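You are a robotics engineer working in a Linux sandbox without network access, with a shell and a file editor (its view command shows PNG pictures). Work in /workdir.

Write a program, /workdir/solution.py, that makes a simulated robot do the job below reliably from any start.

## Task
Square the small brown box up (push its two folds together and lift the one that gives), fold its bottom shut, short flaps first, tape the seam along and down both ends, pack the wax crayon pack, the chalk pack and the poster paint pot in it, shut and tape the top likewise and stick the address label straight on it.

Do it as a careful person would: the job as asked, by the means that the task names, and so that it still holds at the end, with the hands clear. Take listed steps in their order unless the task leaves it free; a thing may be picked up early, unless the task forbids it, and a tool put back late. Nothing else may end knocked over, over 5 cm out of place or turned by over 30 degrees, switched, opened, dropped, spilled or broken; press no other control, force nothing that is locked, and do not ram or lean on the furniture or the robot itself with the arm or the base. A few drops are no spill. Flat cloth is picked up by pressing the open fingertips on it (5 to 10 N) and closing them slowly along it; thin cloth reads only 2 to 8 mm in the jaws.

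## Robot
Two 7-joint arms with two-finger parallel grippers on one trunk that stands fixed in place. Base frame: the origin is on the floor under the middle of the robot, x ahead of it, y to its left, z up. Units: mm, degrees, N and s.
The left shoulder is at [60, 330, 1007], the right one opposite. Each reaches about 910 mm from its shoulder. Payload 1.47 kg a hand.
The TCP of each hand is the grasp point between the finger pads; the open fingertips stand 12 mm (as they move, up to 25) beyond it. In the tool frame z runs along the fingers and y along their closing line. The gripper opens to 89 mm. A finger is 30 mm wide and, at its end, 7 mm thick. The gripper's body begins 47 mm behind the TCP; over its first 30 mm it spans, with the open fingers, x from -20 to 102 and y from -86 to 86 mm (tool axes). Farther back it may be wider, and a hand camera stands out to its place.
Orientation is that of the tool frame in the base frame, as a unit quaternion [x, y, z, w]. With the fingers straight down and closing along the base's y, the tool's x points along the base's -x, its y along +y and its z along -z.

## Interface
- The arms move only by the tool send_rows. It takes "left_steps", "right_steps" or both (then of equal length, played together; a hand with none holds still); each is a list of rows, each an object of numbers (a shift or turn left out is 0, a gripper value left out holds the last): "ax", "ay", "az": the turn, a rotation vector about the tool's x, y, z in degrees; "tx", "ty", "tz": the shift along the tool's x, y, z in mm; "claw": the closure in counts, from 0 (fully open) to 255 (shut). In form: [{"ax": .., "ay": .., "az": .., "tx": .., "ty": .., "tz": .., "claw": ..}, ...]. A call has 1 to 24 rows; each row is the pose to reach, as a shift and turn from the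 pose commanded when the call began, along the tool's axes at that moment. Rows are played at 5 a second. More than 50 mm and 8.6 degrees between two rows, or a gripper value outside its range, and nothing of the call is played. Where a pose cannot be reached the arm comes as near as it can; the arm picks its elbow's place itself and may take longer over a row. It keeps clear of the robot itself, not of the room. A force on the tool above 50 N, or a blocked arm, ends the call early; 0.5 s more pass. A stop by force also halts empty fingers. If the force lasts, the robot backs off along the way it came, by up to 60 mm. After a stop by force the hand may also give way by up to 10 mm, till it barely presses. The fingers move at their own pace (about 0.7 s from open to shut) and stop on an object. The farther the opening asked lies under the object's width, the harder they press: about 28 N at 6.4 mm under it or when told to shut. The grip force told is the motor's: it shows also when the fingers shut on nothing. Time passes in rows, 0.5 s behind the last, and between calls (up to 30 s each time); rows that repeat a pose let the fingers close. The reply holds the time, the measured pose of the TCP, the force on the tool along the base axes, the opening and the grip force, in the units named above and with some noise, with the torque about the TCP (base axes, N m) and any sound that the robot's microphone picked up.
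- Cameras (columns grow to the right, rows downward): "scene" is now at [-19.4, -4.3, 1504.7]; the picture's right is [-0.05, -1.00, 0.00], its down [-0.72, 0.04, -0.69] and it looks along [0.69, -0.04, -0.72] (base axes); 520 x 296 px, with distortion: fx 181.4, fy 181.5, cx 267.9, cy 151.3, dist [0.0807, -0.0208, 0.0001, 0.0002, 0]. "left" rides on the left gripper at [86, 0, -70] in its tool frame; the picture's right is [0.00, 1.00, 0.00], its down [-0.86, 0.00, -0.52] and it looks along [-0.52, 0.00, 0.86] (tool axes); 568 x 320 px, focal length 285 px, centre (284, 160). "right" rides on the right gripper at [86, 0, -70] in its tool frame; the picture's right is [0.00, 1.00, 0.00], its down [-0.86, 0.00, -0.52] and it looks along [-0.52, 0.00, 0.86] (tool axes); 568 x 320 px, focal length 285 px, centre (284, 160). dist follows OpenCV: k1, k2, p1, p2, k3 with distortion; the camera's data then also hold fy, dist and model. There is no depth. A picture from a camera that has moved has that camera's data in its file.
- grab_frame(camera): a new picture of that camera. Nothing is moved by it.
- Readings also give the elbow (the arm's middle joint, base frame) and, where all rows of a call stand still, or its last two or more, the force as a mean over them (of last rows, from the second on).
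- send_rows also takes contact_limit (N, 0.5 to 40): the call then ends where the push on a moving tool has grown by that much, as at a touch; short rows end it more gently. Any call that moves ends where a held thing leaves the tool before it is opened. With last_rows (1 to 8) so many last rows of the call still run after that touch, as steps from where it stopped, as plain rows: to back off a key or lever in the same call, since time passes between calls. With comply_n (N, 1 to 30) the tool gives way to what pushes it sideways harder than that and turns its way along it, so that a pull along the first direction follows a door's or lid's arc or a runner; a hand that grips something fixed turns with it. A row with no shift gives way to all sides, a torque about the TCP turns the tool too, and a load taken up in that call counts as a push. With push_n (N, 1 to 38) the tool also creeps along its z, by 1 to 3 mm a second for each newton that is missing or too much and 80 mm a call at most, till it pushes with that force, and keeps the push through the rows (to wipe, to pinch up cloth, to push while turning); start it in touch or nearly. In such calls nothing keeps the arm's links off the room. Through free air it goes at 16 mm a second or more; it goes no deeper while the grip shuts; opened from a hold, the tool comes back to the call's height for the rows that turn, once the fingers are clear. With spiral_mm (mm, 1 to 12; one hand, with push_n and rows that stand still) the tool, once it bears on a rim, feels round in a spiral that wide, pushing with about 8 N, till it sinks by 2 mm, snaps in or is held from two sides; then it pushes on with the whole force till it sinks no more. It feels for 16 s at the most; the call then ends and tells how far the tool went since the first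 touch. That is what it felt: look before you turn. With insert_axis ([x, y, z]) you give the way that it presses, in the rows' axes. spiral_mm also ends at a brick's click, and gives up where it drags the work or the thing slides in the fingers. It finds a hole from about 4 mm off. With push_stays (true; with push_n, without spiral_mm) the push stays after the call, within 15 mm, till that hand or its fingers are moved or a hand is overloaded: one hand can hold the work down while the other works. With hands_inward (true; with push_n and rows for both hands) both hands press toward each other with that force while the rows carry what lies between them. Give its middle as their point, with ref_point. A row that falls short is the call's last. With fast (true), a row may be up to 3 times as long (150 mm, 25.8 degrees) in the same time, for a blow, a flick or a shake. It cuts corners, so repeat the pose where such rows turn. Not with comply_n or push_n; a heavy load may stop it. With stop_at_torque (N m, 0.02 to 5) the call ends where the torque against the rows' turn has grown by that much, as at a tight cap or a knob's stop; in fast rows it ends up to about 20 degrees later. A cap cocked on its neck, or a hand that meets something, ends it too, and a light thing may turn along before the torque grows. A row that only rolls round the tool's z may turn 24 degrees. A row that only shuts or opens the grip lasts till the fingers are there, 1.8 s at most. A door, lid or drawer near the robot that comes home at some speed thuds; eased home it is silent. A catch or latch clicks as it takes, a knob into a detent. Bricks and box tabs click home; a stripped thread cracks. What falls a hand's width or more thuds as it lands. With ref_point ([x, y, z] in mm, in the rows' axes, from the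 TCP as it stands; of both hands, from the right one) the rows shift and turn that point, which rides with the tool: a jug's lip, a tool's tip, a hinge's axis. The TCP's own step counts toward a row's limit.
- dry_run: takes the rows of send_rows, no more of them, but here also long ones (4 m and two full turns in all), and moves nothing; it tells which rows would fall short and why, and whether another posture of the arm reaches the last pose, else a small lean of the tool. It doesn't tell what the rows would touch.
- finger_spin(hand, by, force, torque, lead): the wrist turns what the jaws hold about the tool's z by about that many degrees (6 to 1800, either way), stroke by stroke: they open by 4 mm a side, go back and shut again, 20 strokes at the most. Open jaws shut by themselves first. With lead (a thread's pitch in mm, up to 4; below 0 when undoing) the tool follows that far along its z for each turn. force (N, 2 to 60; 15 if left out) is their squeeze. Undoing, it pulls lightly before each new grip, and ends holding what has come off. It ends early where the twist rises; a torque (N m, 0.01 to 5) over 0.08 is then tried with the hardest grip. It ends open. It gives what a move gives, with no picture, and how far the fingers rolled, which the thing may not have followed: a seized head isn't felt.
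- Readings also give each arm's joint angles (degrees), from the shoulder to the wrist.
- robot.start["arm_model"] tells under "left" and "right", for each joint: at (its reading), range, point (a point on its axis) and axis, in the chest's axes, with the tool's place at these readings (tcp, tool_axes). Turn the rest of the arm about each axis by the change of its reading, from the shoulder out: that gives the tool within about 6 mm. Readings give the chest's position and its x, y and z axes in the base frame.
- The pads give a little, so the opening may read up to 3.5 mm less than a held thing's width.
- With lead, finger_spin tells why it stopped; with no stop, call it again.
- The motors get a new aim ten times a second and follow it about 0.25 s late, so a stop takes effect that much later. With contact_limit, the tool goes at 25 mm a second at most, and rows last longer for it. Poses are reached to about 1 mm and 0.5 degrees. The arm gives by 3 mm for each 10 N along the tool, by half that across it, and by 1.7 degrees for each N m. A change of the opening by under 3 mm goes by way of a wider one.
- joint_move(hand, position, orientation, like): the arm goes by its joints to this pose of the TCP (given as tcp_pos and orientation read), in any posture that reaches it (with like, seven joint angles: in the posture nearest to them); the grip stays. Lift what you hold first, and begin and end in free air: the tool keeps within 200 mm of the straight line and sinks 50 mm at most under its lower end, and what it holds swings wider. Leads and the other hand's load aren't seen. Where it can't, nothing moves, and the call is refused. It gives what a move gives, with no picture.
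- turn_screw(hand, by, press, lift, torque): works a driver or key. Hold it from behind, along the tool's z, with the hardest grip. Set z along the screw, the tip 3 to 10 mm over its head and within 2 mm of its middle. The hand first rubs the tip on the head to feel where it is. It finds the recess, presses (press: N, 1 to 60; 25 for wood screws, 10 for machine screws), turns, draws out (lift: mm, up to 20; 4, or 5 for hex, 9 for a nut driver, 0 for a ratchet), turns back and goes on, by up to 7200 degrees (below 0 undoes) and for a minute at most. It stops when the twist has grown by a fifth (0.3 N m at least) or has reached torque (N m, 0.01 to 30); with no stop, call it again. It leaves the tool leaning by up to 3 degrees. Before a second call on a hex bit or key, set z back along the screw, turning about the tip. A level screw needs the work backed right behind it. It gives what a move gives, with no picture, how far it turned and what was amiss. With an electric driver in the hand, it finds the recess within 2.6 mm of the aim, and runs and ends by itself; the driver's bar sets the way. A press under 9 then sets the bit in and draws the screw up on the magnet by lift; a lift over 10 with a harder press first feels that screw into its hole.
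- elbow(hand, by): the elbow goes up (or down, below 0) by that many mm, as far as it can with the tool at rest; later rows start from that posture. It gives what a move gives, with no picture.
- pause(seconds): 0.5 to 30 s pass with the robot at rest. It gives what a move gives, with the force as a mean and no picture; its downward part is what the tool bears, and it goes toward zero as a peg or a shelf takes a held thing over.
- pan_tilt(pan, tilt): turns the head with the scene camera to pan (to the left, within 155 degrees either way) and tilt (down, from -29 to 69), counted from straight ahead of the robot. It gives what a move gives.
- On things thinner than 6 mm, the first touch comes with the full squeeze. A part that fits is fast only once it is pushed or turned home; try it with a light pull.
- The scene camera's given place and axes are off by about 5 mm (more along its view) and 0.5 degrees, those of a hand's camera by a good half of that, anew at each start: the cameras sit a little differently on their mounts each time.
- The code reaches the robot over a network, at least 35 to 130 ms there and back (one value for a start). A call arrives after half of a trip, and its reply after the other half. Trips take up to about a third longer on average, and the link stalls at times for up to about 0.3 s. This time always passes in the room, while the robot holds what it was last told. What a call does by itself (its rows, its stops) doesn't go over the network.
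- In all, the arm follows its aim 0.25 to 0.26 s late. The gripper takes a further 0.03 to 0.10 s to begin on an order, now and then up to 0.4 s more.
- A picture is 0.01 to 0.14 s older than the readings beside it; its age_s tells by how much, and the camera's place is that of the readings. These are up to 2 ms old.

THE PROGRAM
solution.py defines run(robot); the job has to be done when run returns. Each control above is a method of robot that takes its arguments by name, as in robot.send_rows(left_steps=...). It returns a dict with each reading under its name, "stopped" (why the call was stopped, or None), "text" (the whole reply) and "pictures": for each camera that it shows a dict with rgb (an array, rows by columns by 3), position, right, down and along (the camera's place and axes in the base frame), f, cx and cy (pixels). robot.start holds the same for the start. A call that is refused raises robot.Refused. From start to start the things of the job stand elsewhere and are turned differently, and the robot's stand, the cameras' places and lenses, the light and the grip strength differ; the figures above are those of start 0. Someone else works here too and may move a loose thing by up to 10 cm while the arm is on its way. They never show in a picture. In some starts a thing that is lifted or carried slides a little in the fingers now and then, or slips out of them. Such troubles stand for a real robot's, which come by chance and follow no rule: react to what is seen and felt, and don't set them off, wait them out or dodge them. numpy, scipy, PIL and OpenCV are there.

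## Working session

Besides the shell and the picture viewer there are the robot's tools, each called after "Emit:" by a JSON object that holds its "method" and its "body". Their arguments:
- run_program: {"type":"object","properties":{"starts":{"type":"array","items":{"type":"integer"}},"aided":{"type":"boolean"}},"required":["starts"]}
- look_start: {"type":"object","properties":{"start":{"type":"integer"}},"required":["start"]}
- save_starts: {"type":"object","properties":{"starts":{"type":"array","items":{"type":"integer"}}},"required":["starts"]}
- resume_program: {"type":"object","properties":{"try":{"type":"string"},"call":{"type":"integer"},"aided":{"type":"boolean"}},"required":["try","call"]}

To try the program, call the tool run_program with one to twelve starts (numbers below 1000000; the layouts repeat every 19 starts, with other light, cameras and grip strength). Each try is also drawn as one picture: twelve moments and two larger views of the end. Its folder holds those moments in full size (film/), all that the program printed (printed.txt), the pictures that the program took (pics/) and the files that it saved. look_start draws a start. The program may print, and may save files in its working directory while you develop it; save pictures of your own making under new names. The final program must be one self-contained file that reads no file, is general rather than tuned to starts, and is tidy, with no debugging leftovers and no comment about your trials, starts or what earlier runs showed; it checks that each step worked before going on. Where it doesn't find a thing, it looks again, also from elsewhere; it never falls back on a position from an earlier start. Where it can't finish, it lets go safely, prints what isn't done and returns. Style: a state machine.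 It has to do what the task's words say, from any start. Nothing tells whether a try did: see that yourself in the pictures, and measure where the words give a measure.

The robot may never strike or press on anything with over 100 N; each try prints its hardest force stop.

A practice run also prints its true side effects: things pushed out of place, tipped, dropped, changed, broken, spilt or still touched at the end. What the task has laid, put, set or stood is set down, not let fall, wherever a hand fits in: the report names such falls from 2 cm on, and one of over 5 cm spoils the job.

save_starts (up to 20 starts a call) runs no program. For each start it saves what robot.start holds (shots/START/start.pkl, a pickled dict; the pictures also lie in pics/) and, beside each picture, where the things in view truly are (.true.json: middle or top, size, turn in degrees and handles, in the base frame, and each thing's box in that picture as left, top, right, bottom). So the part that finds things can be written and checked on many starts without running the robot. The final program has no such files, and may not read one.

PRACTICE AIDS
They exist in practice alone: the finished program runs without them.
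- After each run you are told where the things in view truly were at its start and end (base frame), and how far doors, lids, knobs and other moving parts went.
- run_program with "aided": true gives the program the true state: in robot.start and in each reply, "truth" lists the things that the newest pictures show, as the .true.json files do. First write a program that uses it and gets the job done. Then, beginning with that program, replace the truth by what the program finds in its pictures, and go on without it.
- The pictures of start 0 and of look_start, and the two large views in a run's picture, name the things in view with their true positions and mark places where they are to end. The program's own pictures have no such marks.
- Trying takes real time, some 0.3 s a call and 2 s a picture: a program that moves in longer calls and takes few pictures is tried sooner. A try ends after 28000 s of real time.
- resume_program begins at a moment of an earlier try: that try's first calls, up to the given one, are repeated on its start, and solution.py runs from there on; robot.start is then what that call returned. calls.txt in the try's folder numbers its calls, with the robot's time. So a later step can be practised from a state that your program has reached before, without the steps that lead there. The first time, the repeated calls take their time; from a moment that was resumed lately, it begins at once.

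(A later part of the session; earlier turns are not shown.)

```bash
cd /workdir; ls; wc -l src/*.py dev/*.py; cat src/a_geometry.py
```

```text
all_scene.png
dev
m.png
m2.png
pics
runs
shots
solution.py
src
start0
   312 src/a_geometry.py
   140 src/b_arms.py
     4 src/c_vision.py
   633 src/d_job.py
    10 dev/build.py
    20 dev/e1.py
    18 dev/e10.py
    19 dev/e11.py
    15 dev/e12.py
    23 dev/e13.py
    25 dev/e14.py
    23 dev/e15.py
    20 dev/e16.py
    22 dev/e17.py
    25 dev/e18.py
    25 dev/e19.py
    17 dev/e2.py
    25 dev/e20.py
    22 dev/e21.py
    26 dev/e22.py
    27 dev/e23.py
    25 dev/e24.py
    18 dev/e25.py
    27 dev/e3.py
    16 dev/e4.py
    15 dev/e5.py
    10 dev/e6.py
    15 dev/e7.py
    33 dev/e8.py
    29 dev/e9.py
   183 dev/explore_lib.py
    24 dev/g.py
    27 dev/hand.py
   111 dev/harness.py
    21 dev/ikscan.py
    38 dev/kin.py
     6 dev/load.py
    77 dev/mock.py
    12 dev/mont.py
     6 dev/sub.py
    30 dev/tab.py
    25 dev/vis.py
  2199 total
"""Square up, tape, fill, shut and label a small cardboard box with two arms.

The job is a state machine (class Job). Arms moves the hands, Eyes finds the things in the
pictures of the two hand cameras. Units: mm, degrees and N, in the robot's base frame.
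"""
import functools
import itertools
import re
from dataclasses import dataclass, field, replace
from typing import NamedTuple

import cv2
import numpy as np
from scipy.optimize import least_squares
from scipy.spatial.transform import Rotation

HANDS = ("left", "right")
X, Y, Z = np.eye(3)


class Trouble(Exception):
    """A step did not work out."""


def need(condition, complaint):
    if not condition:
        raise Trouble(complaint)


# ---------------------------------------------------------------- geometry

def sin(angle):
    return np.sin(np.radians(angle))


def cos(angle):
    return np.cos(np.radians(angle))


def wrap(angle, period=360.0):
    return (angle + period / 2) % period - period / 2


def norm(vector):
    return float(np.linalg.norm(vector))


def unit(vector):
    return np.asarray(vector, float) / norm(vector)


def heading(angle):
    return np.array([cos(angle), sin(angle), 0.0])


def bearing(vector):
    return float(np.degrees(np.arctan2(vector[1], vector[0])))


def at_height(point, z):
    return np.array([point[0], point[1], z], float)


def turn(axis, angle):
    return Rotation.from_rotvec(unit(axis) * np.radians(angle)).as_matrix()


def frame(z, x):
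    """Tool axes: fingers along z, the camera's side as near to x as can be."""
    z = unit(z)
    x = unit(x - z * (x @ z))
    return np.column_stack([x, np.cross(z, x), z])


def upright(angle, tilt=0.0):
    """Fingers down, the camera toward the heading, the fingers tilted that way too."""
    return frame(-Z, heading(angle)) @ turn(Y, tilt)


class Pose(NamedTuple):
    p: np.ndarray
    R: np.ndarray

    def shifted(self, shift):
        return Pose(self.p + shift, self.R)

    def backed(self, distance):
        return self.shifted(-distance * self.R[:, 2])

    def at_height(self, z):
        return Pose(at_height(self.p, z), self.R)

    def turn_to(self, other):
        return Rotation.from_matrix(self.R.T @ other.R).as_rotvec(degrees=True)

    def toward(self, other, share):
        part = Rotation.from_rotvec(share * self.turn_to(other), degrees=True).as_matrix()
        return Pose(self.p + share * (other.p - self.p), self.R @ part)


# ---------------------------------------------------------------- the robot's shape

FULL_OPENING = 89.0
SHOULDERS = {"left": np.array([60.0, 330.0, 1007.0]), "right": np.array([60.0, -330.0, 1007.0])}
EASY_SPAN = 622.0
CAMERA_PLACE = np.array([86.0, 0.0, -70.0])
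CAMERA_AXES = np.column_stack([Y, unit([-0.856, 0, -0.517]), unit([-0.517, 0, 0.856])])


def span(hand, pose):
    """The shortest distance from shoulder to wrist centre with which the arm gets to the pose."""
    offset = pose.backed(247).p - SHOULDERS[hand]
    along = offset @ pose.R[:, 2]
    return float(np.hypot(np.sqrt(offset @ offset - along ** 2) - 76, along))


def finger_length(opening):
    """How far the fingertips stand beyond the TCP."""
    return float(np.sqrt(57 ** 2 - (opening / 2 - 7) ** 2) - 30.6)


def hand_blocks(opening):
    """The hand as blocks in its tool frame, each given by two opposite corners."""
    tip, half = finger_length(opening), opening / 2
    knuckle = np.interp(opening, [0, 53, FULL_OPENING], [52, 75, 88])
    finger = np.array([[(-15, half, tip - 44), (15, half + 6.5, tip)],
                       [(-10, half + 6.5, tip - 46), (10, half + 13, tip - 10)],
                       [(-14, half + 8, tip - 62), (14, (half + 18 + knuckle) / 2, tip - 46)],
                       [(-14, 10, tip - 88), (14, knuckle, tip - 62)]])
    rest = np.array([[(-22, -52, -100), (32, 52, -47)], [(-55, -20, -120), (-22, 20, -82)],
                     [(75, -22, -98), (112, 22, -66)], [(-44, -48, -300), (44, 48, -100)]])
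    return np.concatenate([finger, finger * [1, -1, 1], rest])


@functools.cache
def hand_points(opening):
    """Points all over the hand, in its tool frame."""
    points = []
    for low, high in hand_blocks(opening):
        counts = np.minimum(np.abs(high - low) // 14 + 2, 7).astype(int)
        points += itertools.product(*map(np.linspace, low, high, counts))
    return np.array(points)


def fingertips_at(point, R, opening=0.0):
    """The pose with the middle between the fingertips at the point."""
    return Pose(np.asarray(point, float), R).backed(finger_length(opening))


def touching(point, R, direction):
    """The pose in which the shut fingertips, pushing along the direction, meet a face at the point."""
    x, y, z = np.abs(R.T @ direction)
    lead = max(15 * x + 6.5 * y, 10 * x + 13 * y - 10 * z)
    return fingertips_at(point - lead * direction, R)


def looking(eye, target, angle):
    """The pose in which the hand's camera, on the hand's side toward the heading, faces a target."""
    along = unit(np.subtract(target, eye))
    right = heading(angle - 90)
    right = unit(right - along * (right @ along))
    R = np.column_stack([right, np.cross(along, right), along]) @ CAMERA_AXES.T
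    return Pose(eye - R @ CAMERA_PLACE, R)


def within_reach(hand, pose, spare=0.0):
    """The pose, drawn toward the shoulder as far as the arm needs."""
    inward = unit(at_height(SHOULDERS[hand] - pose.p, 0))
    return next(nearer for nearer in (pose.shifted(step * inward) for step in range(0, 900, 5))
                if span(hand, nearer) < EASY_SPAN - spare)


def view_from_above(hand, target, height, angle):
    """A view of the target from that far above it, as nearly straight down as the arm can."""
    inward = unit(at_height(SHOULDERS[hand] - target, 0))
    views = (looking(target + height * Z + step * inward, target, angle) for step in range(0, 900, 15))
    return next(view for view in views if span(hand, view) < EASY_SPAN)


# ---------------------------------------------------------------- the things

CARD = 3.5                              # thickness of the cardboard
FLAP = 76.0                             # from a flap's crease to its edge
HALF_LENGTH, HALF_WIDTH = 111.75, 76.75  # from the box's middle to the middles of its walls
TUBE = 253.0                            # from flap edge to flap edge
SHUT_HEIGHT = 105.0                     # of the box with both sides shut
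FLOOR = 8.0                             # thickness of the shut bottom
MAT = 2.0                               # thickness of the mat
CRAYONS, CHALK, POT = "wax crayon pack", "chalk pack", "poster paint pot"
LABEL, FEEDER = "address label", "label feeder"
SIZES = {CRAYONS: (95, 55, 22), CHALK: (86, 48, 36), POT: (48, 48, 56),
         LABEL: (164, 70, 0), FEEDER: (118, 120, 75)}


@dataclass
class Thing:
    """A block on the table: the middle of its foot, the heading of its length, its size."""
    name: str
    foot: np.ndarray
    angle: float
    size: tuple

    @property
    def round(self):
        return self.name in (POT, "tape roll")

    @property
    def top(self):
        return self.foot + self.size[2] * Z

    def distance(self, points):
        half = np.array(self.size) / 2
        outside = np.abs((points - self.foot - half[2] * Z) @ turn(Z, self.angle)) - half
        if self.round:
            outside[:, :2] = [[0, -np.inf]] + (np.hypot(*(outside + half)[:, :2].T) - half[0])[:, None]
        gaps = np.linalg.norm(np.maximum(outside, 0), axis=1) + np.minimum(outside.max(axis=1), 0)
        return float(gaps.min())


@dataclass
class Tube:
    """The box on its side: its left fold, the heading of its folds, and how far it is opened."""
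    fold: np.ndarray
    angle: float
    opened: float = 2.0

    @property
    def right(self):
        return heading(self.angle - 90)

    @property
    def middle(self):
        return self.fold + 187 * self.right


@dataclass
class Box:
    """The standing box. Its seam runs along `along`, from the far end to the near end.

    The upper flaps are "far" and "near" (short), "left" and "right" (long); 90 degrees is shut.
    """
    foot: np.ndarray
    angle: float
    bottom_up: bool
    shear: float = 0.0
    flaps: dict = field(default_factory=lambda: dict.fromkeys(("far", "near", "left", "right"), 0.0))

    @property
    def along(self):
        return heading(self.angle + 90)

    @property
    def across(self):
        return heading(self.angle)

    @property
    def height(self):
        return SHUT_HEIGHT + (74 if self.bottom_up else 0)

    def point(self, along=0.0, across=0.0, up=0.0):
        """A point given from the middle of the shut upper face."""
        return self.foot + along * self.along + across * self.across + (self.height + up) * Z

    def crease(self, flap, offset=0.0):
        """A point on the flap's crease, and the level direction in which the flap shuts."""
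        if flap in ("far", "near"):
            side = 1 if flap == "near" else -1
            shift = offset * heading(self.angle + self.shear)
            return self.point(side * HALF_LENGTH, 0, -6) + shift, -side * self.along
        side = 1 if flap == "left" else -1
        return self.point(offset, side * HALF_WIDTH * cos(self.shear), -2), -side * self.across

    def on_flap(self, flap, folded, radius, offset=0.0):
        """A point on the flap's outer face, and the directions out along the flap and into it."""
        crease, inward = self.crease(flap, offset)
        out = inward * sin(folded) + Z * cos(folded)
        into = inward * cos(folded) - Z * sin(folded)
        return crease + radius * out - CARD / 2 * into, out, into

    def leaning(self, along, across, camera):
        """Fingers down, the wrist leaning by these angles, the camera toward a direction."""
        lean = np.tan(np.radians([along, across]))
        return frame(-Z - lean[0] * self.along - lean[1] * self.across, camera)

    def block(self):
        return Thing("box", self.foot, self.angle + 90, (245, 185, self.height + FLAP))


@dataclass
class Gun:
    """The tape gun on its side: its roller's middle and the heading from handle to roller."""
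    roller: np.ndarray
    angle: float

    def point(self, ahead, aside, up=0.0):
        return self.roller + turn(Z, self.angle) @ [ahead, aside, up]

    @staticmethod
    def grasp(tilt):
        """The hand's pose on the handle, in the gun's own frame."""
        return Pose(np.array([-178, 33, 1 + min(tilt, 20) / 6]), upright(0, tilt))

    def hand(self, grasp, up=0.0, roll=0.0):
        """The pose of the hand that holds the gun lifted from here and rolled about its length."""
        return Pose(self.point(*grasp.p) + up * Z, turn(Z, self.angle) @ turn(X, roll) @ grasp.R)

    def tilt_needed(self):
        return next((tilt for tilt in (0, 10, 20, 30) if span("right", self.hand(self.grasp(tilt), 25)) < EASY_SPAN), 40)

    def blocks(self):
        return [Thing("tape roll", self.point(-104, 59, -29), self.angle, (108, 108, 60)),
                Thing("gun", self.point(-135, 20, -29), self.angle, (310, 70, 50))]
```

```bash
cd /workdir; cat src/b_arms.py src/c_vision.py
```

```text
# ---------------------------------------------------------------- moving

class Arms:
    """Moves the hands through poses of the base frame and keeps the newest readings."""

    ROWS = 24

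    def __init__(self, robot):
        self.robot = robot
        self.readings = dict(robot.start)
        self.aim = {hand: self.pose(hand) for hand in HANDS}
        self.carrying = set()
        self.heard = []

    def call(self, control, **arguments):
        try:
            reply = getattr(self.robot, control)(**arguments)
        except self.robot.Refused as refusal:
            raise Trouble(f"{control} was refused: {refusal}") from refusal
        self.readings.update(reply)
        for sounds in re.findall(r"heard: (.*)", reply.get("text", "")):
            self.heard += re.findall(r"\w+", sounds)
        return reply

    def pose(self, hand):
        R = Rotation.from_quat(self.readings[hand + "_orientation"]).as_matrix()
        return Pose(np.array(self.readings[hand + "_tcp_pos"], float), R)

    def force(self, hand):
        return np.array(self.readings[hand + "_contact_force"], float)

    def opening(self, hand):
        return float(self.readings[hand + "_gripper_width"])

    def picture(self, hand):
        return self.call("grab_frame", camera=hand)["pictures"][hand]

    def rest(self, seconds=0.5):
        self.call("pause", seconds=seconds)

    def move(self, left=None, right=None, openings=None, step=40.0, swing=7.5, gently=False,
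             touch=None, loaded=False):
        """Go straight through the poses (one or a list for each hand); True if a touch ended it.

        openings gives a hand one opening, or one for each of its poses. A loaded move goes on
        from the pose last aimed at, and so keeps the push that the hand has.
        """
        goals = {hand: [poses] if isinstance(poses, Pose) else list(poses)
                 for hand, poses in zip(HANDS, (left, right)) if poses is not None}
        if not loaded:
            self.aim.update({hand: self.pose(hand) for hand in goals})
        stages = []
        for i in range(max(map(len, goals.values()))):
            stage = {}
            for hand, poses in goals.items():
                wanted = np.atleast_1d((openings or {}).get(hand, np.nan))
                stage[hand] = poses[min(i, len(poses) - 1)], wanted[min(i, len(wanted) - 1)]
            stages.append(stage)
        options = {"contact_limit": touch} if touch else {}
        rows, hitches = self.rows_through(stages, step, swing, gently), 0
        while rows:
            reply = self.send(rows[:self.ROWS], **options)
            why = reply["stopped"] or ""
            if not why and "out of reach" not in reply["text"]:
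                self.aim.update({hand: pose for hand, (pose, _) in rows[:self.ROWS][-1].items()})
                rows = rows[self.ROWS:]
                continue
            self.aim.update({hand: self.pose(hand) for hand in goals})
            if "as much as" in why:
                return True
            self.excuse(why, reply["text"], hitches)
            hitches += 1
            done = int(re.search(r"row (\d+)", why or reply["text"]).group(1))
            rows = self.rows_through(rows[min(done, len(rows) - 1):], step, swing, False)
        return False

    def excuse(self, why, text, hitches):
        """Let a move go on after a stop that did no harm."""
        if not why:
            short = re.search(r"short by ([\d.]+) mm and ([\d.]+) degrees", text)
            need(short and float(short.group(1)) < 12 and float(short.group(2)) < 5 and hitches < 3,
                 "a pose was out of reach")
            return
        need("left the tool" in why and hitches < 3, why.split(";")[0])
        for hand in self.carrying:
            need(f"{hand} hand" not in why or self.opening(hand) > 2, f"the {hand} hand lost its load")

    def rows_through(self, stages, step, swing, gently):
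        """Cut the way through the stages into rows."""
        rows, start = [], dict(self.aim)
        for stage in stages:
            length = max(max(norm(pose.p - start[hand].p) / step, norm(start[hand].turn_to(pose)) / swing)
                         for hand, (pose, _) in stage.items())
            count = max(1, int(np.ceil(length * (np.pi / 2 if gently else 1))))
            for share in np.arange(1, count + 1) / count:
                share = (1 - cos(180 * share)) / 2 if gently else share
                rows.append({hand: (start[hand].toward(pose, share), opening)
                             for hand, (pose, opening) in stage.items()})
            start = {hand: pose for hand, (pose, _) in stage.items()}
        return rows

    def send(self, rows, **options):
        for hand in rows[0]:
            aim, steps = self.aim[hand], []
            for pose, opening in (row[hand] for row in rows):
                values = [*(aim.R.T @ (pose.p - aim.p)), *aim.turn_to(pose)]
                steps.append(dict(zip(("tx", "ty", "tz", "ax", "ay", "az"), map(float, values))))
                if not np.isnan(opening):
                    steps[-1]["claw"] = float(np.clip(255 * (1 - opening / FULL_OPENING), 0, 255))
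            options[hand + "_steps"] = steps
        return self.call("send_rows", **options)

    def go(self, hand, poses, opening=np.nan, **options):
        """Move one hand."""
        return self.move(**{hand: poses}, openings={hand: opening}, **options)

    def shift(self, hand, shift, **options):
        return self.go(hand, self.pose(hand).shifted(shift), **options)

    def grip(self, hand, opening):
        """Set the fingers (0 squeezes) and tell the opening they came to."""
        self.carrying.discard(hand)
        self.go(hand, self.aim[hand], opening, loaded=True)
        return self.opening(hand)

    def press(self, hand, force, rows=8):
        """Push down with this force, and go on pushing till the hand is moved."""
        down = [float(value) for value in -self.aim[hand].R[2]]
        self.send([{hand: (self.aim[hand], np.nan)}] * rows, push_n=force, insert_axis=down, push_stays=True)
        self.aim[hand] = self.pose(hand)

    def swing(self, hand, pose, joints):
        """Go by the joints to a pose in free air, in the posture nearest to these joint angles."""
        reply = self.call("joint_move", hand=hand, position=[float(value) for value in pose.p],
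                          orientation=[float(value) for value in Rotation.from_matrix(pose.R).as_quat()],
                          like=list(joints))
        self.aim[hand] = self.pose(hand)
        need(not reply["stopped"] and norm(self.aim[hand].p - pose.p) < 15, f"the {hand} arm was held up")


class Eyes:
    pass
```

```bash
cd /workdir; head -c 29000 src/d_job.py
```

```text
# ---------------------------------------------------------------- the job

HOME = {"left": Pose(np.array([470.0, 360.0, 1050.0]), upright(0)),
        "right": Pose(np.array([480.0, -470.0, 1050.0]), upright(0))}
PLAIN_POSTURE = (0, 0, 0, 90, 0, 90, 0)
PINCH_POSTURE = (90, 38, -48, 145, -100, 63, 90)
TURNING_POSTURE = (-68, -70, 98, 165, 5, -85, -112)
LABEL_POSTURE = (45, 47, -8, 111, -137, 70, -100)
WORK_X, WORK_Y, WORK_ANGLE = 625.0, (-255.0, -160.0), 56.0   # where both arms get at all of the box
GOODS = (CRAYONS, CHALK, POT)


class Job:
    """The state machine: each state does one step, checks it and names the next state."""

    def __init__(self, arms, eyes):
        self.arms, self.eyes = arms, eyes
        self.tube = self.box = self.gun = self.gun_home = self.gun_grasp = self.grasp = self.work_place = None
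        self.taped = False
        self.things = {}
        self.packed = []

    def run(self):
        state = "survey"
        while state:
            state = getattr(self, state)()

    # ---- helpers

    def look(self, *hands):
        return [self.eyes.picture(self.arms, hand) for hand in hands]

    def go_home(self, *hands):
        self.arms.move(**{hand: HOME[hand] for hand in hands})

    def box_view(self, hand):
        box = self.box
        if hand == "left":
            return looking(box.point(260, 0, 230), box.point(20, 0, -40), box.angle - 90)
        return looking(box.point(0, -200, 280), box.point(0, 0, -50), box.angle - 180)

    def observe_box(self, *hands):
        """Take these hands to their views of the box, and measure it anew."""
        self.arms.move(**{hand: self.box_view(hand) for hand in hands}, gently=True,
                       openings=dict.fromkeys(hands, FULL_OPENING))
        self.box = self.eyes.box(self.look(*hands), self.box)
        return self.box

    def obstacles(self, but=None):
        things = [thing for name, thing in self.things.items() if name != but]
        return things + self.gun.blocks() + ([self.box.block()] if self.box else [])

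    def room(self, pose, opening, but=None, load=np.empty((0, 3))):
        """How far the hand in this pose, with a load's points, stays from the things around."""
        points = np.vstack([hand_points(opening), load]) @ pose.R.T + pose.p
        return min(thing.distance(points) for thing in self.obstacles(but))

    # ---- states

    def survey(self):
        """Look the table over from several sides, which also calibrates the hand cameras."""
        arms = self.arms
        for hand in ("right", "left"):
            arms.swing(hand, HOME[hand], PLAIN_POSTURE)
        arms.move(left=looking([660, 120, 1200], [660, 120, 0], 0), gently=True,
                  right=looking([660, -400, 1230], [660, -400, 0], 0), openings=dict.fromkeys(HANDS, FULL_OPENING))
        pictures = self.look("right", "left")
        middle = self.eyes.mat_middle(pictures)
        for hand, sides in (("right", ((75, 0, 400), (0, 0, 0), (-75, 0, 450))), ("left", ((-70, 280, 420), (0, 0, 0), (80, 260, 400)))):
            for angle, aside, height in sides:
                if not height:
                    arms.go(hand, arms.pose(hand)._replace(R=upright(0, 20)))
                    continue
                eye = at_height(middle, middle[2] + height) + aside * Y - 50 * X
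                arms.go(hand, within_reach(hand, looking(eye, middle + aside / 4 * Y, angle)), gently=True)
                pictures += self.look(hand)
            self.go_home(hand)
        self.tube, self.gun, self.things = self.eyes.survey(pictures)
        self.gun_home = self.gun
        self.work_place = np.array([WORK_X, np.clip(self.tube.middle[1] + 28, *WORK_Y), self.tube.fold[2]])
        return "square_up"

    def fold_fingers(self):
        """Both hands' poses on the mat, just outside the two folds of the flat box."""
        tube = self.tube
        axes, away = turn(Z, tube.angle), heading(tube.angle)
        lefts = [fingertips_at(tube.fold - 15 * tube.right + shift * away + 8 * Z,
                               axes @ turn(Y, -pitch) @ turn(X, -10) @ upright(0))
                 for pitch in (28, 34, 40, 46) for shift in (5, -15, 25)]
        rights = [Pose(tube.fold + 385 * tube.right + shift * away + pitch / 8 * Z - R @ [-15, 0, 26], R)
                  for pitch in (0, 8, 16, 24) for R in [axes @ turn(Y, -pitch) @ turn(X, -9) @ upright(-90)]
                  for shift in (-8, -25, 12)]
        return [max(poses, key=lambda pose: min(self.room(pose, 0), 12, EASY_SPAN + 12 - span(hand, pose.shifted(60 * Z))))
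                for hand, poses in zip(HANDS, (lefts, rights))]

    def square_up(self):
        """Push the two folds of the flat box together and lift the right one, which gives."""
        arms = self.arms
        left, right = self.fold_fingers()
        arms.move(left=within_reach("left", left.shifted(150 * Z)), right=within_reach("right", right.shifted(170 * Z)), gently=True)
        self.tube = tube = self.eyes.tube(self.look("right", "left"), self.tube)
        left, right = self.fold_fingers()
        arms.move(left=[within_reach("left", left.shifted(110 * Z)), left.shifted(60 * Z), left.shifted(22 * Z)],
                  right=[within_reach("right", right.shifted(110 * Z)), right.shifted(60 * Z), right.shifted(22 * Z)],
                  openings=dict.fromkeys(HANDS, 0))
        for hand, pose in zip(HANDS, (left, right)):
            need(arms.go(hand, pose.shifted(-12 * Z), touch=3), "a finger found no mat")
            need(arms.pose(hand).p[2] < pose.p[2] + 4.5, "a finger came down on the box")
        left = arms.pose("left").shifted(0.5 * Z + 12 * tube.right)
        right = arms.pose("right").shifted(1.5 * Z)
        arms.move(left=left, right=right)
        need(arms.go("right", right.shifted(-40 * tube.right), touch=3), "the fingers did not meet the folds")
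        right = arms.pose("right")

        def lifted(angle, squeeze, higher=0):
            return right.shifted((150 * sin(angle) + higher) * Z - (150 * (1 - cos(angle)) + squeeze) * tube.right)

        arms.go("right", lifted(0, 26), step=8, loaded=True)
        push = arms.force("right") @ tube.right
        need(push > 7, "the folds slipped from the fingers")
        firm = np.clip(26 * 24 / push, 30, 48)
        arms.go("right", lifted(0, firm), step=5, loaded=True)
        arms.go("right", lifted(12, firm), step=3, loaded=True)
        arms.go("right", [lifted(20, 31, -3), lifted(30, 27, -3), lifted(45, 24, -4)], step=8, loaded=True)
        need(arms.force("right") @ tube.right < 18, "the fold did not give")
        swivel = min(0.0, 2 - tube.angle)
        pivot = tube.middle

        def swivelled(pose, share=1.0):
            R = turn(Z, swivel * share)
            return Pose(pivot + R @ (pose.p - pivot), R @ pose.R)

        if swivel:
            shares = np.linspace(0, 1, 6)[1:]
            arms.move(left=[swivelled(left, share) for share in shares], step=8, loaded=True,
                      right=[swivelled(lifted(45, 24, -4), share) for share in shares])
        for arcs in ([(60, 24, -5), (72, 24, -5)], [(62, 9, 3), (50, -5, 5), (40, -22, 5)]):
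            arms.go("right", [swivelled(lifted(*arc)) for arc in arcs], step=10, loaded=True)
            arms.rest(4)
        tube = Tube(swivelled(Pose(tube.fold, np.eye(3))).p, tube.angle + swivel, 47.0)
        arms.move(left=swivelled(left).shifted(-10 * tube.right + 50 * Z), step=20,
                  right=arms.pose("right").shifted(20 * tube.right + 80 * Z))
        arms.move(left=[arms.pose("left").backed(130), HOME["left"]], openings=dict.fromkeys(HANDS, FULL_OPENING),
                  right=[arms.pose("right").at_height(1000),
                         view_from_above("right", tube.middle - 30 * tube.right, 450, tube.angle)], gently=True)
        self.tube = self.eyes.tube(self.look("right"), tube)
        need(self.tube.opened > 25, "the box stayed flat")
        return "stand_up"

    @staticmethod
    def tube_section(opened):
        """The corners of the box's section and the pinch of its upper flap, from its left fold."""
        wall = np.array([0, -150 * cos(opened), 150 * sin(opened)])
        corners = np.array([0 * Y, -224 * Y, wall, wall - 224 * Y])
        R = np.column_stack([-Y, -Z, X]) @ turn(Y, 30) @ turn(Z, 180)
        return corners, Pose(wall + [10 - TUBE / 2, -70, CARD / 2], R)

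    def stand_up(self):
        """Bend the box past square so that it stays open, and stand it with its bottom up."""
        arms, tube = self.arms, self.tube

        def holding(fold, axes, opened):
            pinch = self.tube_section(opened)[1]
            return Pose(fold + axes @ pinch.p, axes @ pinch.R)

        start = tube.fold + CARD * Z
        pinch = holding(start, turn(Z, tube.angle), tube.opened)
        self.go_home("right")
        arms.swing("right", pinch.backed(90).at_height(1020), PINCH_POSTURE)
        arms.go("right", pinch.backed(70), 55, gently=True)
        arms.go("right", pinch, step=20)
        need(1.5 < arms.grip("right", 0) < 7, "the fingers missed the flap")
        arms.carrying.add("right")
        fold = np.array([660, tube.middle[1] + 40, start[2] + 1])
        arms.go("right", [holding(start + share * (fold - start) + 2 * Z,
                                  turn(Z, tube.angle * (1 - share)) @ turn(X, -64 * share), tube.opened)
                          for share in np.linspace(0, 1, 9)[1:]], step=20, swing=5)
        bends = [holding(fold - 2 * Z, turn(X, -roll), opened)
                 for opened, roll in ((60, 58), (79, 48), (100, 37), (118, 27), (133, 18))]
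        arms.go("right", bends, step=12, swing=5, loaded=True)
        arms.rest(25)                   # the creases take a set only in time
        arms.go("right", bends[3:0:-1], step=12, swing=5, loaded=True)

        corners = self.tube_section(79)[0]
        middle = corners.mean(axis=0)
        corners = np.vstack([corners + TUBE / 2 * X, corners - TUBE / 2 * X]) - middle
        start = fold + turn(X, -48) @ middle

        def carried(share, height):
            axes = turn(Z, WORK_ANGLE * share) @ turn(Y, 90 * share) @ turn(X, -48 * (1 - share))
            z = self.work_place[2] + height - (corners @ axes.T)[:, 2].min()
            return holding(at_height(start + share * (self.work_place - start), z) - axes @ middle, axes, 79)

        arms.go("right", [carried(share, 30) for share in np.linspace(0, 1, 11)] + [carried(1, 12)], step=20, swing=5)
        need(arms.go("right", carried(1, -10), touch=3), "the box did not come to stand")
        arms.grip("right", 40)
        arms.go("right", arms.pose("right").backed(65), step=20)
        aside = np.array([440.0, -560.0, 1080.0])
        arms.go("right", [arms.pose("right").shifted(40 * Z - 40 * X), arms.pose("right")._replace(p=aside)])
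        arms.swing("right", Pose(aside, upright(-90)), PLAIN_POSTURE)
        self.box = Box(self.work_place, WORK_ANGLE, bottom_up=True, shear=-11.0)
        return "fold_short_flaps"

    def fold_short_flaps(self):
        """Push both short flaps in at once; the open right hand then holds both down."""
        arms = self.arms
        box = self.observe_box(*HANDS)

        def pushing(flap, folded, radius, offset, lean):
            stage = replace(box, shear=box.shear * np.clip(1 - folded / 50, 0, 1))
            point, _, into = stage.on_flap(flap, max(folded, box.flaps[flap] - 16), radius, offset)
            return touching(point, box.leaning(lean, 0, -box.along if flap == "near" else -box.across), into)

        # The two pushes are offset so that they square the box too.
        left = [pushing("near", folded, radius, -20, 62) for folded, radius in
                ((-90, 56), (10, 56), (30, 56), (50, 55), (70, 54), (85, 52), (102, 50))]
        right = [pushing("far", folded, radius, 5, lean) for folded, radius, lean in
                 ((-90, 56, 8), (10, 56, 8), (30, 57, 4), (50, 58, 0), (70, 59, 0), (83, 60, 0), (92, 60, 0))]
        arms.move(left=left[0].backed(45), right=within_reach("right", right[0].shifted(55 * Z)),
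                  openings=dict.fromkeys(HANDS, 0))
        arms.move(left=left[0], right=[right[0].shifted(25 * Z), right[0]], step=20)
        need(not arms.move(left=left[1:], right=right[1:], step=8, touch=20), "a short flap jammed")
        need(min(arms.force(hand)[2] for hand in HANDS) > 0.5, "a short flap slipped from the finger")
        left, right = pushing("near", 102, 50, 15, 62), pushing("far", 92, 60, -36, 0)
        arms.move(left=left, right=right, step=8, loaded=True)
        R, openings = right.R, np.linspace(0, FULL_OPENING, 9)[1:]
        arms.go("right", [fingertips_at(box.point(-52 * (1 - opening / FULL_OPENING), -36, -6), R, opening)
                          for opening in openings], openings, step=20, loaded=True)
        hold = arms.aim["right"]
        arms.go("left", left.backed(60).shifted(20 * Z), step=15)
        arms.go("right", [hold.shifted(-18 * Z), hold.shifted(-7 * Z)], step=6, loaded=True)
        self.box = replace(box, shear=0.0, flaps={**box.flaps, "far": 97.0, "near": 97.0})
        box = self.observe_box("left")
        need(min(box.flaps["far"], box.flaps["near"]) > 80, "a short flap sprang up")
        return "fold_long_flaps"

    def fold_long_flaps(self):
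        """The left hand rolls one long flap over the short ones, the right one folds the other."""
        arms, box = self.arms, self.box

        def rolling(folded, lift=0.0):
            point, out, into = box.on_flap("left", folded, 58, HALF_LENGTH - 16)
            return Pose(point + (CARD / 2 - lift) * into, frame(-box.along * cos(20) - out * sin(20), out))

        def straddling(folded, inward=22.0):
            point = box.on_flap("right", folded, 55)[0]
            return fingertips_at(point + inward * box.across, upright(box.angle - 90), 44)

        pinch = rolling(box.flaps["left"])
        arms.go("left", pinch.backed(70), 45)
        arms.go("left", pinch, step=25)
        need(1.5 < arms.grip("left", 0) < 7, "the fingers missed the long flap")
        arms.go("left", [rolling(folded) for folded in (15, 30, 45, 60, 75)], step=8, loaded=True)

        start = box.flaps["right"]
        arms.shift("right", 110 * Z - 10 * box.across, step=20)
        arms.go("right", straddling(start, 0).shifted(55 * Z), 44)
        arms.go("right", straddling(start, 0), step=15)
        need(not arms.go("right", [straddling(folded) for folded in (start, 15, 30, 45, 60, 73)], step=8, touch=20),
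             "a long flap jammed")
        arms.go("left", rolling(75, 3), 10, loaded=True)
        arms.go("left", rolling(75, 3).backed(60), step=10, loaded=True)
        arms.go("right", straddling(89), step=5, loaded=True)
        arms.press("right", 10)

        hold = fingertips_at(box.point(82, 0, 12), box.leaning(55, 0, -box.along), 50)
        arms.go("left", [hold.shifted(40 * Z + 40 * box.along), hold.shifted(25 * Z)], 50)
        arms.go("left", hold.shifted(3 * Z), step=10)
        arms.press("left", 20)
        arms.shift("right", 60 * Z, step=20)
        self.box = replace(box, flaps=dict.fromkeys(box.flaps, 90.0))
        box = self.observe_box("right")
        need(min(box.flaps.values()) > 82, "the flaps do not lie flat")
        return "take_gun"

    # ---- taping

    def gun_on_box(self, along, up, tilt):
        """The hand's pose for the roller's middle over the seam, the gun tilted forward."""
        box = self.box
        ahead = -Z * cos(tilt) - box.along * sin(tilt)
        axes = np.column_stack([ahead, np.cross(ahead, box.across), -box.across])
        return Pose(box.point(along, 0, up) + axes @ self.gun_grasp.p, axes @ self.gun_grasp.R)

    def gun_aloft(self):
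        """The hand's pose for the gun hanging in free air beside the box."""
        return Gun(np.zeros(3), -20).hand(self.gun_grasp, roll=70)._replace(p=np.array([600.0, -450.0, 1040.0]))

    def take_gun(self):
        """Take the tape gun by the front of its handle, the fingers tilted if it lies far off."""
        arms = self.arms
        view = view_from_above("right", self.gun.point(-130, 30), 320, self.gun.angle)
        arms.go("right", [Pose(HOME["right"].p + 100 * X, upright(-60)), view], FULL_OPENING, gently=True)
        for final in (False, True):
            self.gun = self.eyes.gun(self.look("right"), self.gun)
            tilt = max(gun.tilt_needed() for gun in (self.gun, self.gun_home)[:1 + self.taped])
            self.gun_grasp = Gun.grasp(tilt)
            grasp = self.gun.hand(self.gun_grasp)
            if not final:
                arms.go("right", within_reach("right", grasp.backed(110)), gently=True)
        arms.go("right", grasp.backed(55), 44)
        need(not arms.go("right", grasp, touch=10), "the fingers came down on the gun")
        need(18 < arms.grip("right", 0) < 26, "the fingers missed the gun's handle")
        arms.carrying.add("right")
        arms.go("right", self.gun.hand(self.gun_grasp, 25, 4), step=10, swing=3)
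        if self.taped or tilt > 10:
            return "lay_gun"
        arms.go("right", within_reach("right", self.gun.hand(self.gun_grasp, 70, 15)), step=10, swing=3)
        arms.go("right", self.gun_aloft(), step=25, swing=6, gently=True)
        return "tape"

    def roller_place(self):
        """Where the roller is, along the seam and over the box's upper face."""
        pose = self.arms.pose("right")
        offset = pose.p - pose.R @ self.gun_grasp.R.T @ self.gun_grasp.p - self.box.point()
        return offset @ self.box.along, offset[2]

    def tape(self):
        """Run the tape up the far end, along the seam and down the near end, and cut it."""
        arms, at = self.arms, self.gun_on_box
        lean = next((lean for lean in (-15, -10) if span("right", at(-142, -58, lean)) < EASY_SPAN), -5)
        arms.go("right", [at(-150, 30, 5), at(-142, -58, lean)], step=25, swing=6, gently=True)
        need(arms.go("right", at(-108, -58, lean), touch=2), "the roller did not meet the box")
        wall = self.roller_place()[0]
        self.box = box = replace(self.box, foot=self.box.foot + (wall + 125.3) * self.box.along)
        arms.heard.clear()
        corner = [at(-121.3 + 10 * (1 - cos(angle)), 14 * sin(angle) + 2, (lean - 5) / 2) for angle in (30, 60, 90)]
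        arms.go("right", [at(-121.3, -58, lean), at(-121.3, -5, lean), *corner, at(-98, 17, -5)], step=5, loaded=True)
        need(arms.go("right", at(-98, 2, -5), touch=2.5, loaded=True), "the roller did not meet the seam")
        self.gun_grasp = self.gun_grasp.shifted((12.3 - self.roller_place()[1]) * X)
        arms.go("right", [at(-90, 9, -5), at(0, 9, -5)], step=6, loaded=True)
        need("rip" in arms.heard, "the tape did not take on the box")

        hold = touching(box.point(25, 58), box.leaning(35, 30, heading(box.angle - 56)), -Z)
        arms.shift("left", 30 * Z, step=15)
        arms.go("left", [hold.shifted(45 * Z + 70 * box.along + 20 * box.across), hold.shifted(25 * Z)], 0)
        arms.go("left", hold.shifted(4 * Z), step=10)
        arms.press("left", 18)

        arms.go("right", [at(40, 8.5, 10), at(70, 8, 30), at(108, 7, 50)], step=7, loaded=True)
        arms.go("right", [at(116, 4.5, 57), at(121, -0.5, 64), at(123, -8, 70)], step=3, swing=3, loaded=True)
        end = 123.0
        for down in (-22, -42, -63):
            end += np.clip(arms.force("right") @ box.along - 5, -3, 3) / 2
            arms.go("right", at(end, down, 70), step=5, loaded=True)
        arms.heard.clear()
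        for tilt in (55, 48, 44, 40, 36, 32, 28):
            blade = 26.1 * cos(tilt) - 11.3 * sin(tilt)
            arms.go("right", at(end + max(0, blade - 12), down, tilt), step=8, swing=3, loaded=True)
            if "snap" in arms.heard:
                break
        arms.go("right", at(152, down, tilt), step=6, loaded=True)
        arms.go("right", [at(165, 40, 30), at(0, 80, 10)], step=20)
        need("snap" in arms.heard, "the tape was not cut")
        arms.shift("left", 50 * Z + 10 * box.across, step=15)
        self.taped = True
        return "lay_gun"

    def lay_gun(self):
        """Lay the gun in its place or, if that takes another grasp, as near to it as this one reaches."""
        arms, grasp = self.arms, self.gun_grasp
        spot = self.gun_home.hand(grasp if self.taped else Gun.grasp(0), 25)
        self.gun = replace(self.gun_home, roller=self.gun_home.roller + within_reach("right", spot, 8 * (not self.taped)).p - spot.p)
        if arms.pose("right").p[2] > 900:
            arms.go("right", [self.gun_aloft(), within_reach("right", self.gun.hand(grasp, 70, 15))],
                    step=25, swing=6, gently=True)
        arms.go("right", [self.gun.hand(grasp, 25, 4), self.gun.hand(grasp, 8)], step=10, swing=3)
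        need(arms.go("right", self.gun.hand(grasp, -10), touch=6), "the gun did not come to rest")
        arms.grip("right", 44)
        arms.go("right", arms.pose("right").backed(70))
        astray = norm(self.gun.roller - self.gun_home.roller) > 25
        if not self.taped or astray and not self.box.bottom_up:
            return "take_gun"
        arms.go("right", Pose(HOME["right"].p + 100 * X, upright(-60)))
        return "check_tape"

    def check_tape(self):
        box = self.observe_box(*HANDS)
        need(min(box.flaps.values()) > 80, "the tape does not hold the flaps")
        return "turn_over" if box.bottom_up else "take_label"

    def turn_over(self):
        """Pinch one of the flaps that the box stands on, and turn the box onto its bottom."""
        arms, box = self.arms, self.box
        goal = Box(self.work_place, WORK_ANGLE, bottom_up=False)

        def turned(angle):
            share = np.clip((angle - 30) / 120, 0, 1)
            R = turn(Z, share * (goal.angle - box.angle)) @ turn(box.along, angle)
            middle = box.foot + share * (goal.foot - box.foot) + (90 + 45 * np.sqrt(abs(sin(angle)))) * Z
            return Pose(middle + R @ (100 * box.along - HALF_WIDTH * box.across - 71 * Z), R @ frame(-box.along, -Z))

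        pinch = turned(0)
        hold = fingertips_at(box.point(-10), upright(box.angle - 180), FULL_OPENING)
        aside = np.array([430.0, 60.0, 1000.0])
        arms.go("left", arms.pose("left")._replace(p=aside + 40 * Z))
        arms.swing("left", Pose(aside, pinch.R), TURNING_POSTURE)
        arms.go("right", [hold.shifted(60 * Z), hold.shifted(3 * Z)], step=25)
        free = arms.pose("right")
        arms.press("right", 22)
        drag = (arms.pose("right").p - free.p) @ box.across
        arms.go("right", arms.aim["right"].shifted(-1.2 * drag * box.across), loaded=True)
        arms.go("left", [pinch.backed(110).shifted(130 * Z), pinch.backed(90), pinch.backed(42)], 26, step=30)
        for sway in (2, -2, 4, -4, 0):
            if not arms.go("left", pinch, step=5, touch=9):
                break
            steady = arms.aim["right"]          # swaying the box frees the short flap, which has to give way
            arms.go("right", [steady.shifted(sway * box.across), steady], step=1, loaded=True)
        else:
            raise Trouble("the fingers did not get round the flap")
        need(1.5 < arms.grip("left", 0) < 7, "the fingers missed the flap")
        arms.carrying.add("left")
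        arms.shift("right", 30 * Z, step=20)
        arms.go("right", Pose(HOME["right"].p + [60, -40, 0], upright(-80)))
        arms.go("left", [turned(angle) for angle in (2, 6, *range(15, 166, 15), 172)], step=15)
        arms.go("left", turned(180).shifted(12 * Z), step=8)
        need(arms.go("left", turned(180).shifted(-14 * Z), touch=6), "the box did not come to stand")
        steady = Pose(arms.pose("left").p - 140 * goal.along, goal.leaning(10, 0, -goal.along))
        arms.go("right", [within_reach("right", steady.shifted(110 * Z)), steady.backed(55), steady], 34, step=25)
        need(1.5 < arms.grip("right", 0) < 7, "the fingers missed the flap")
        arms.grip("left", 12)
        arms.go("left", arms.pose("left").backed(70), step=10)
        arms.grip("right", 24)
        arms.go("right", arms.pose("right").backed(60), step=15)
        arms.go("left", [arms.pose("left").backed(40).shifted(100 * Z), Pose(aside, turned(180).R)])
        arms.swing("left", HOME["left"], PLAIN_POSTURE)
        self.box, self.taped = replace(goal, flaps={**goal.flaps, "near": 17.0}), False
        self.observe_box("right")
        return "spread_flaps"

    def spread_flaps(self):
        """Open the hand inside the box, which bends the long flaps out of its way."""
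        arms, box = self.arms, self.box

        def inside(up):
            return Pose(box.point(15, 0, up), upright(box.angle - 90))

        arms.go("right", inside(130), 20)
        need(not arms.go("right", inside(-25), touch=5), "the hand did not get into the box")
        for opening, up in ((55, -29), (68, -35), (80, -41), (FULL_OPENING, -47)):
            arms.go("right", inside(up), opening, loaded=True)
        arms.grip("right", 20)
        arms.go("right", inside(140))
        self.observe_box("right")
        return "fetch"

    # ---- packing

    def grasps(self, good, hand):
        """The ways in which the hand can take the good, best first, each as (room, pose)."""
        angles = np.arange(0, 360, 15) if good.name == POT else good.angle + np.array([0, 180])
        ahead = bearing(good.foot - SHOULDERS[hand])
        ways = []
        for angle, tilt in itertools.product(angles, (0,) if hand == "right" else (0, 15, -15, 30, -30, 45)):
            twist = abs(wrap(angle - ahead))
            lowest = good.foot[2] + 5 + 24 * cos(tilt) + 15 * abs(sin(tilt))
            pose = Pose(at_height(good.foot, max(lowest, good.top[2] - 2)), upright(angle, tilt))
            if hand == "right" and good.name != POT:
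                pose = pose.shifted(25 * heading(angle)).at_height(max(pose.p[2], good.foot[2] + 33))
            if twist < 130 and max(span(hand, pose), span(hand, pose.backed(80))) < EASY_SPAN + 6:
                room = min(self.room(pose.backed(back), good.size[1] + 22, good.name) for back in (0, 40))
                ways.append((min(room, 20) - 0.15 * abs(tilt) - 0.03 * twist, room, pose))
        return [(room, pose) for _, room, pose in sorted(ways, key=lambda way: -way[0])]

    def best_grasp(self, good):
        """The right hand's grasp if it has one with room enough, else the left hand's."""
        ways = [(hand, *way) for hand in ("right", "left") for way in self.grasps(good, hand)[:1]]
        need(ways, f"the {good.name} is out of reach")
        hand, _, pose = max(ways, key=lambda way: min(way[1], 6))
        return hand, pose

    def outline(self, good, pose):
        """Points on the good in the tool frame of a hand that holds it in this pose."""
        grid = np.array(list(itertools.product(np.linspace(-0.5, 0.5, 5), (-0.5, 0, 0.5), (0, 0.5, 1))))
        return (good.foot + grid * good.size @ turn(Z, good.angle).T - pose.p) @ pose.R

    def turn_hand(self, hand, goal, height):
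        """Go to the goal at a safe height, the hand turning by way of straight ahead."""
        start = self.arms.pose(hand)
        ahead = bearing(goal.p - SHOULDERS[hand])
        twists = [wrap(bearing(pose.R[:, 1]) + 90 - ahead) for pose in (start, goal)]
        middle = Pose((start.p + goal.p) / 2, upright(ahead + np.mean(twists)))
        way = [start, middle, goal] if abs(twists[0] - twists[1]) > 90 else [start, goal]
        way = [within_reach(hand, pose.at_height(max(height, pose.p[2]))) for pose in way]
        self.arms.go(hand, way + [goal], step=35, gently=True)

    def fetch(self):
        """Take up the next good; the left hand passes on what the right one cannot reach."""
        arms = self.arms
        name = GOODS[len(self.packed)]
        for _ in range(4):
            good = self.things[name]
            hand, grasp = self.best_grasp(good)
            other = HANDS[hand == "left"]
            if other == "left":
                self.turn_hand(other, HOME[other], 900)
            arms.grip(hand, FULL_OPENING)
            self.turn_hand(hand, within_reach(hand, grasp.backed(110)), 980 if hand == "right" else 900)
            self.things[name] = self.eyes.thing(self.look(hand), good)
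            good, was = self.things[name], good
            if norm(good.foot - was.foot) < 15 and self.best_grasp(good)[0] == hand:
                break
        else:
            raise Trouble(f"the {name} does not stay in place")
        grasp = min((pose for _, pose in self.grasps(good, hand)), key=lambda pose: norm(grasp.turn_to(pose)))
        arms.go(hand, grasp.backed(45), good.size[1] + 22)
        need(not arms.go(hand, grasp, touch=8), f"the fingers came down on the {name}")
        need(abs(arms.grip(hand, 0) + 1.5 - good.size[1]) < 5, f"the fingers missed the {name}")
        arms.carrying.add(hand)
        load = self.outline(good, grasp)
        sidesteps = [0 * X] + [45 * heading(angle) for angle in range(90, 271, 45)]
        sidest
```

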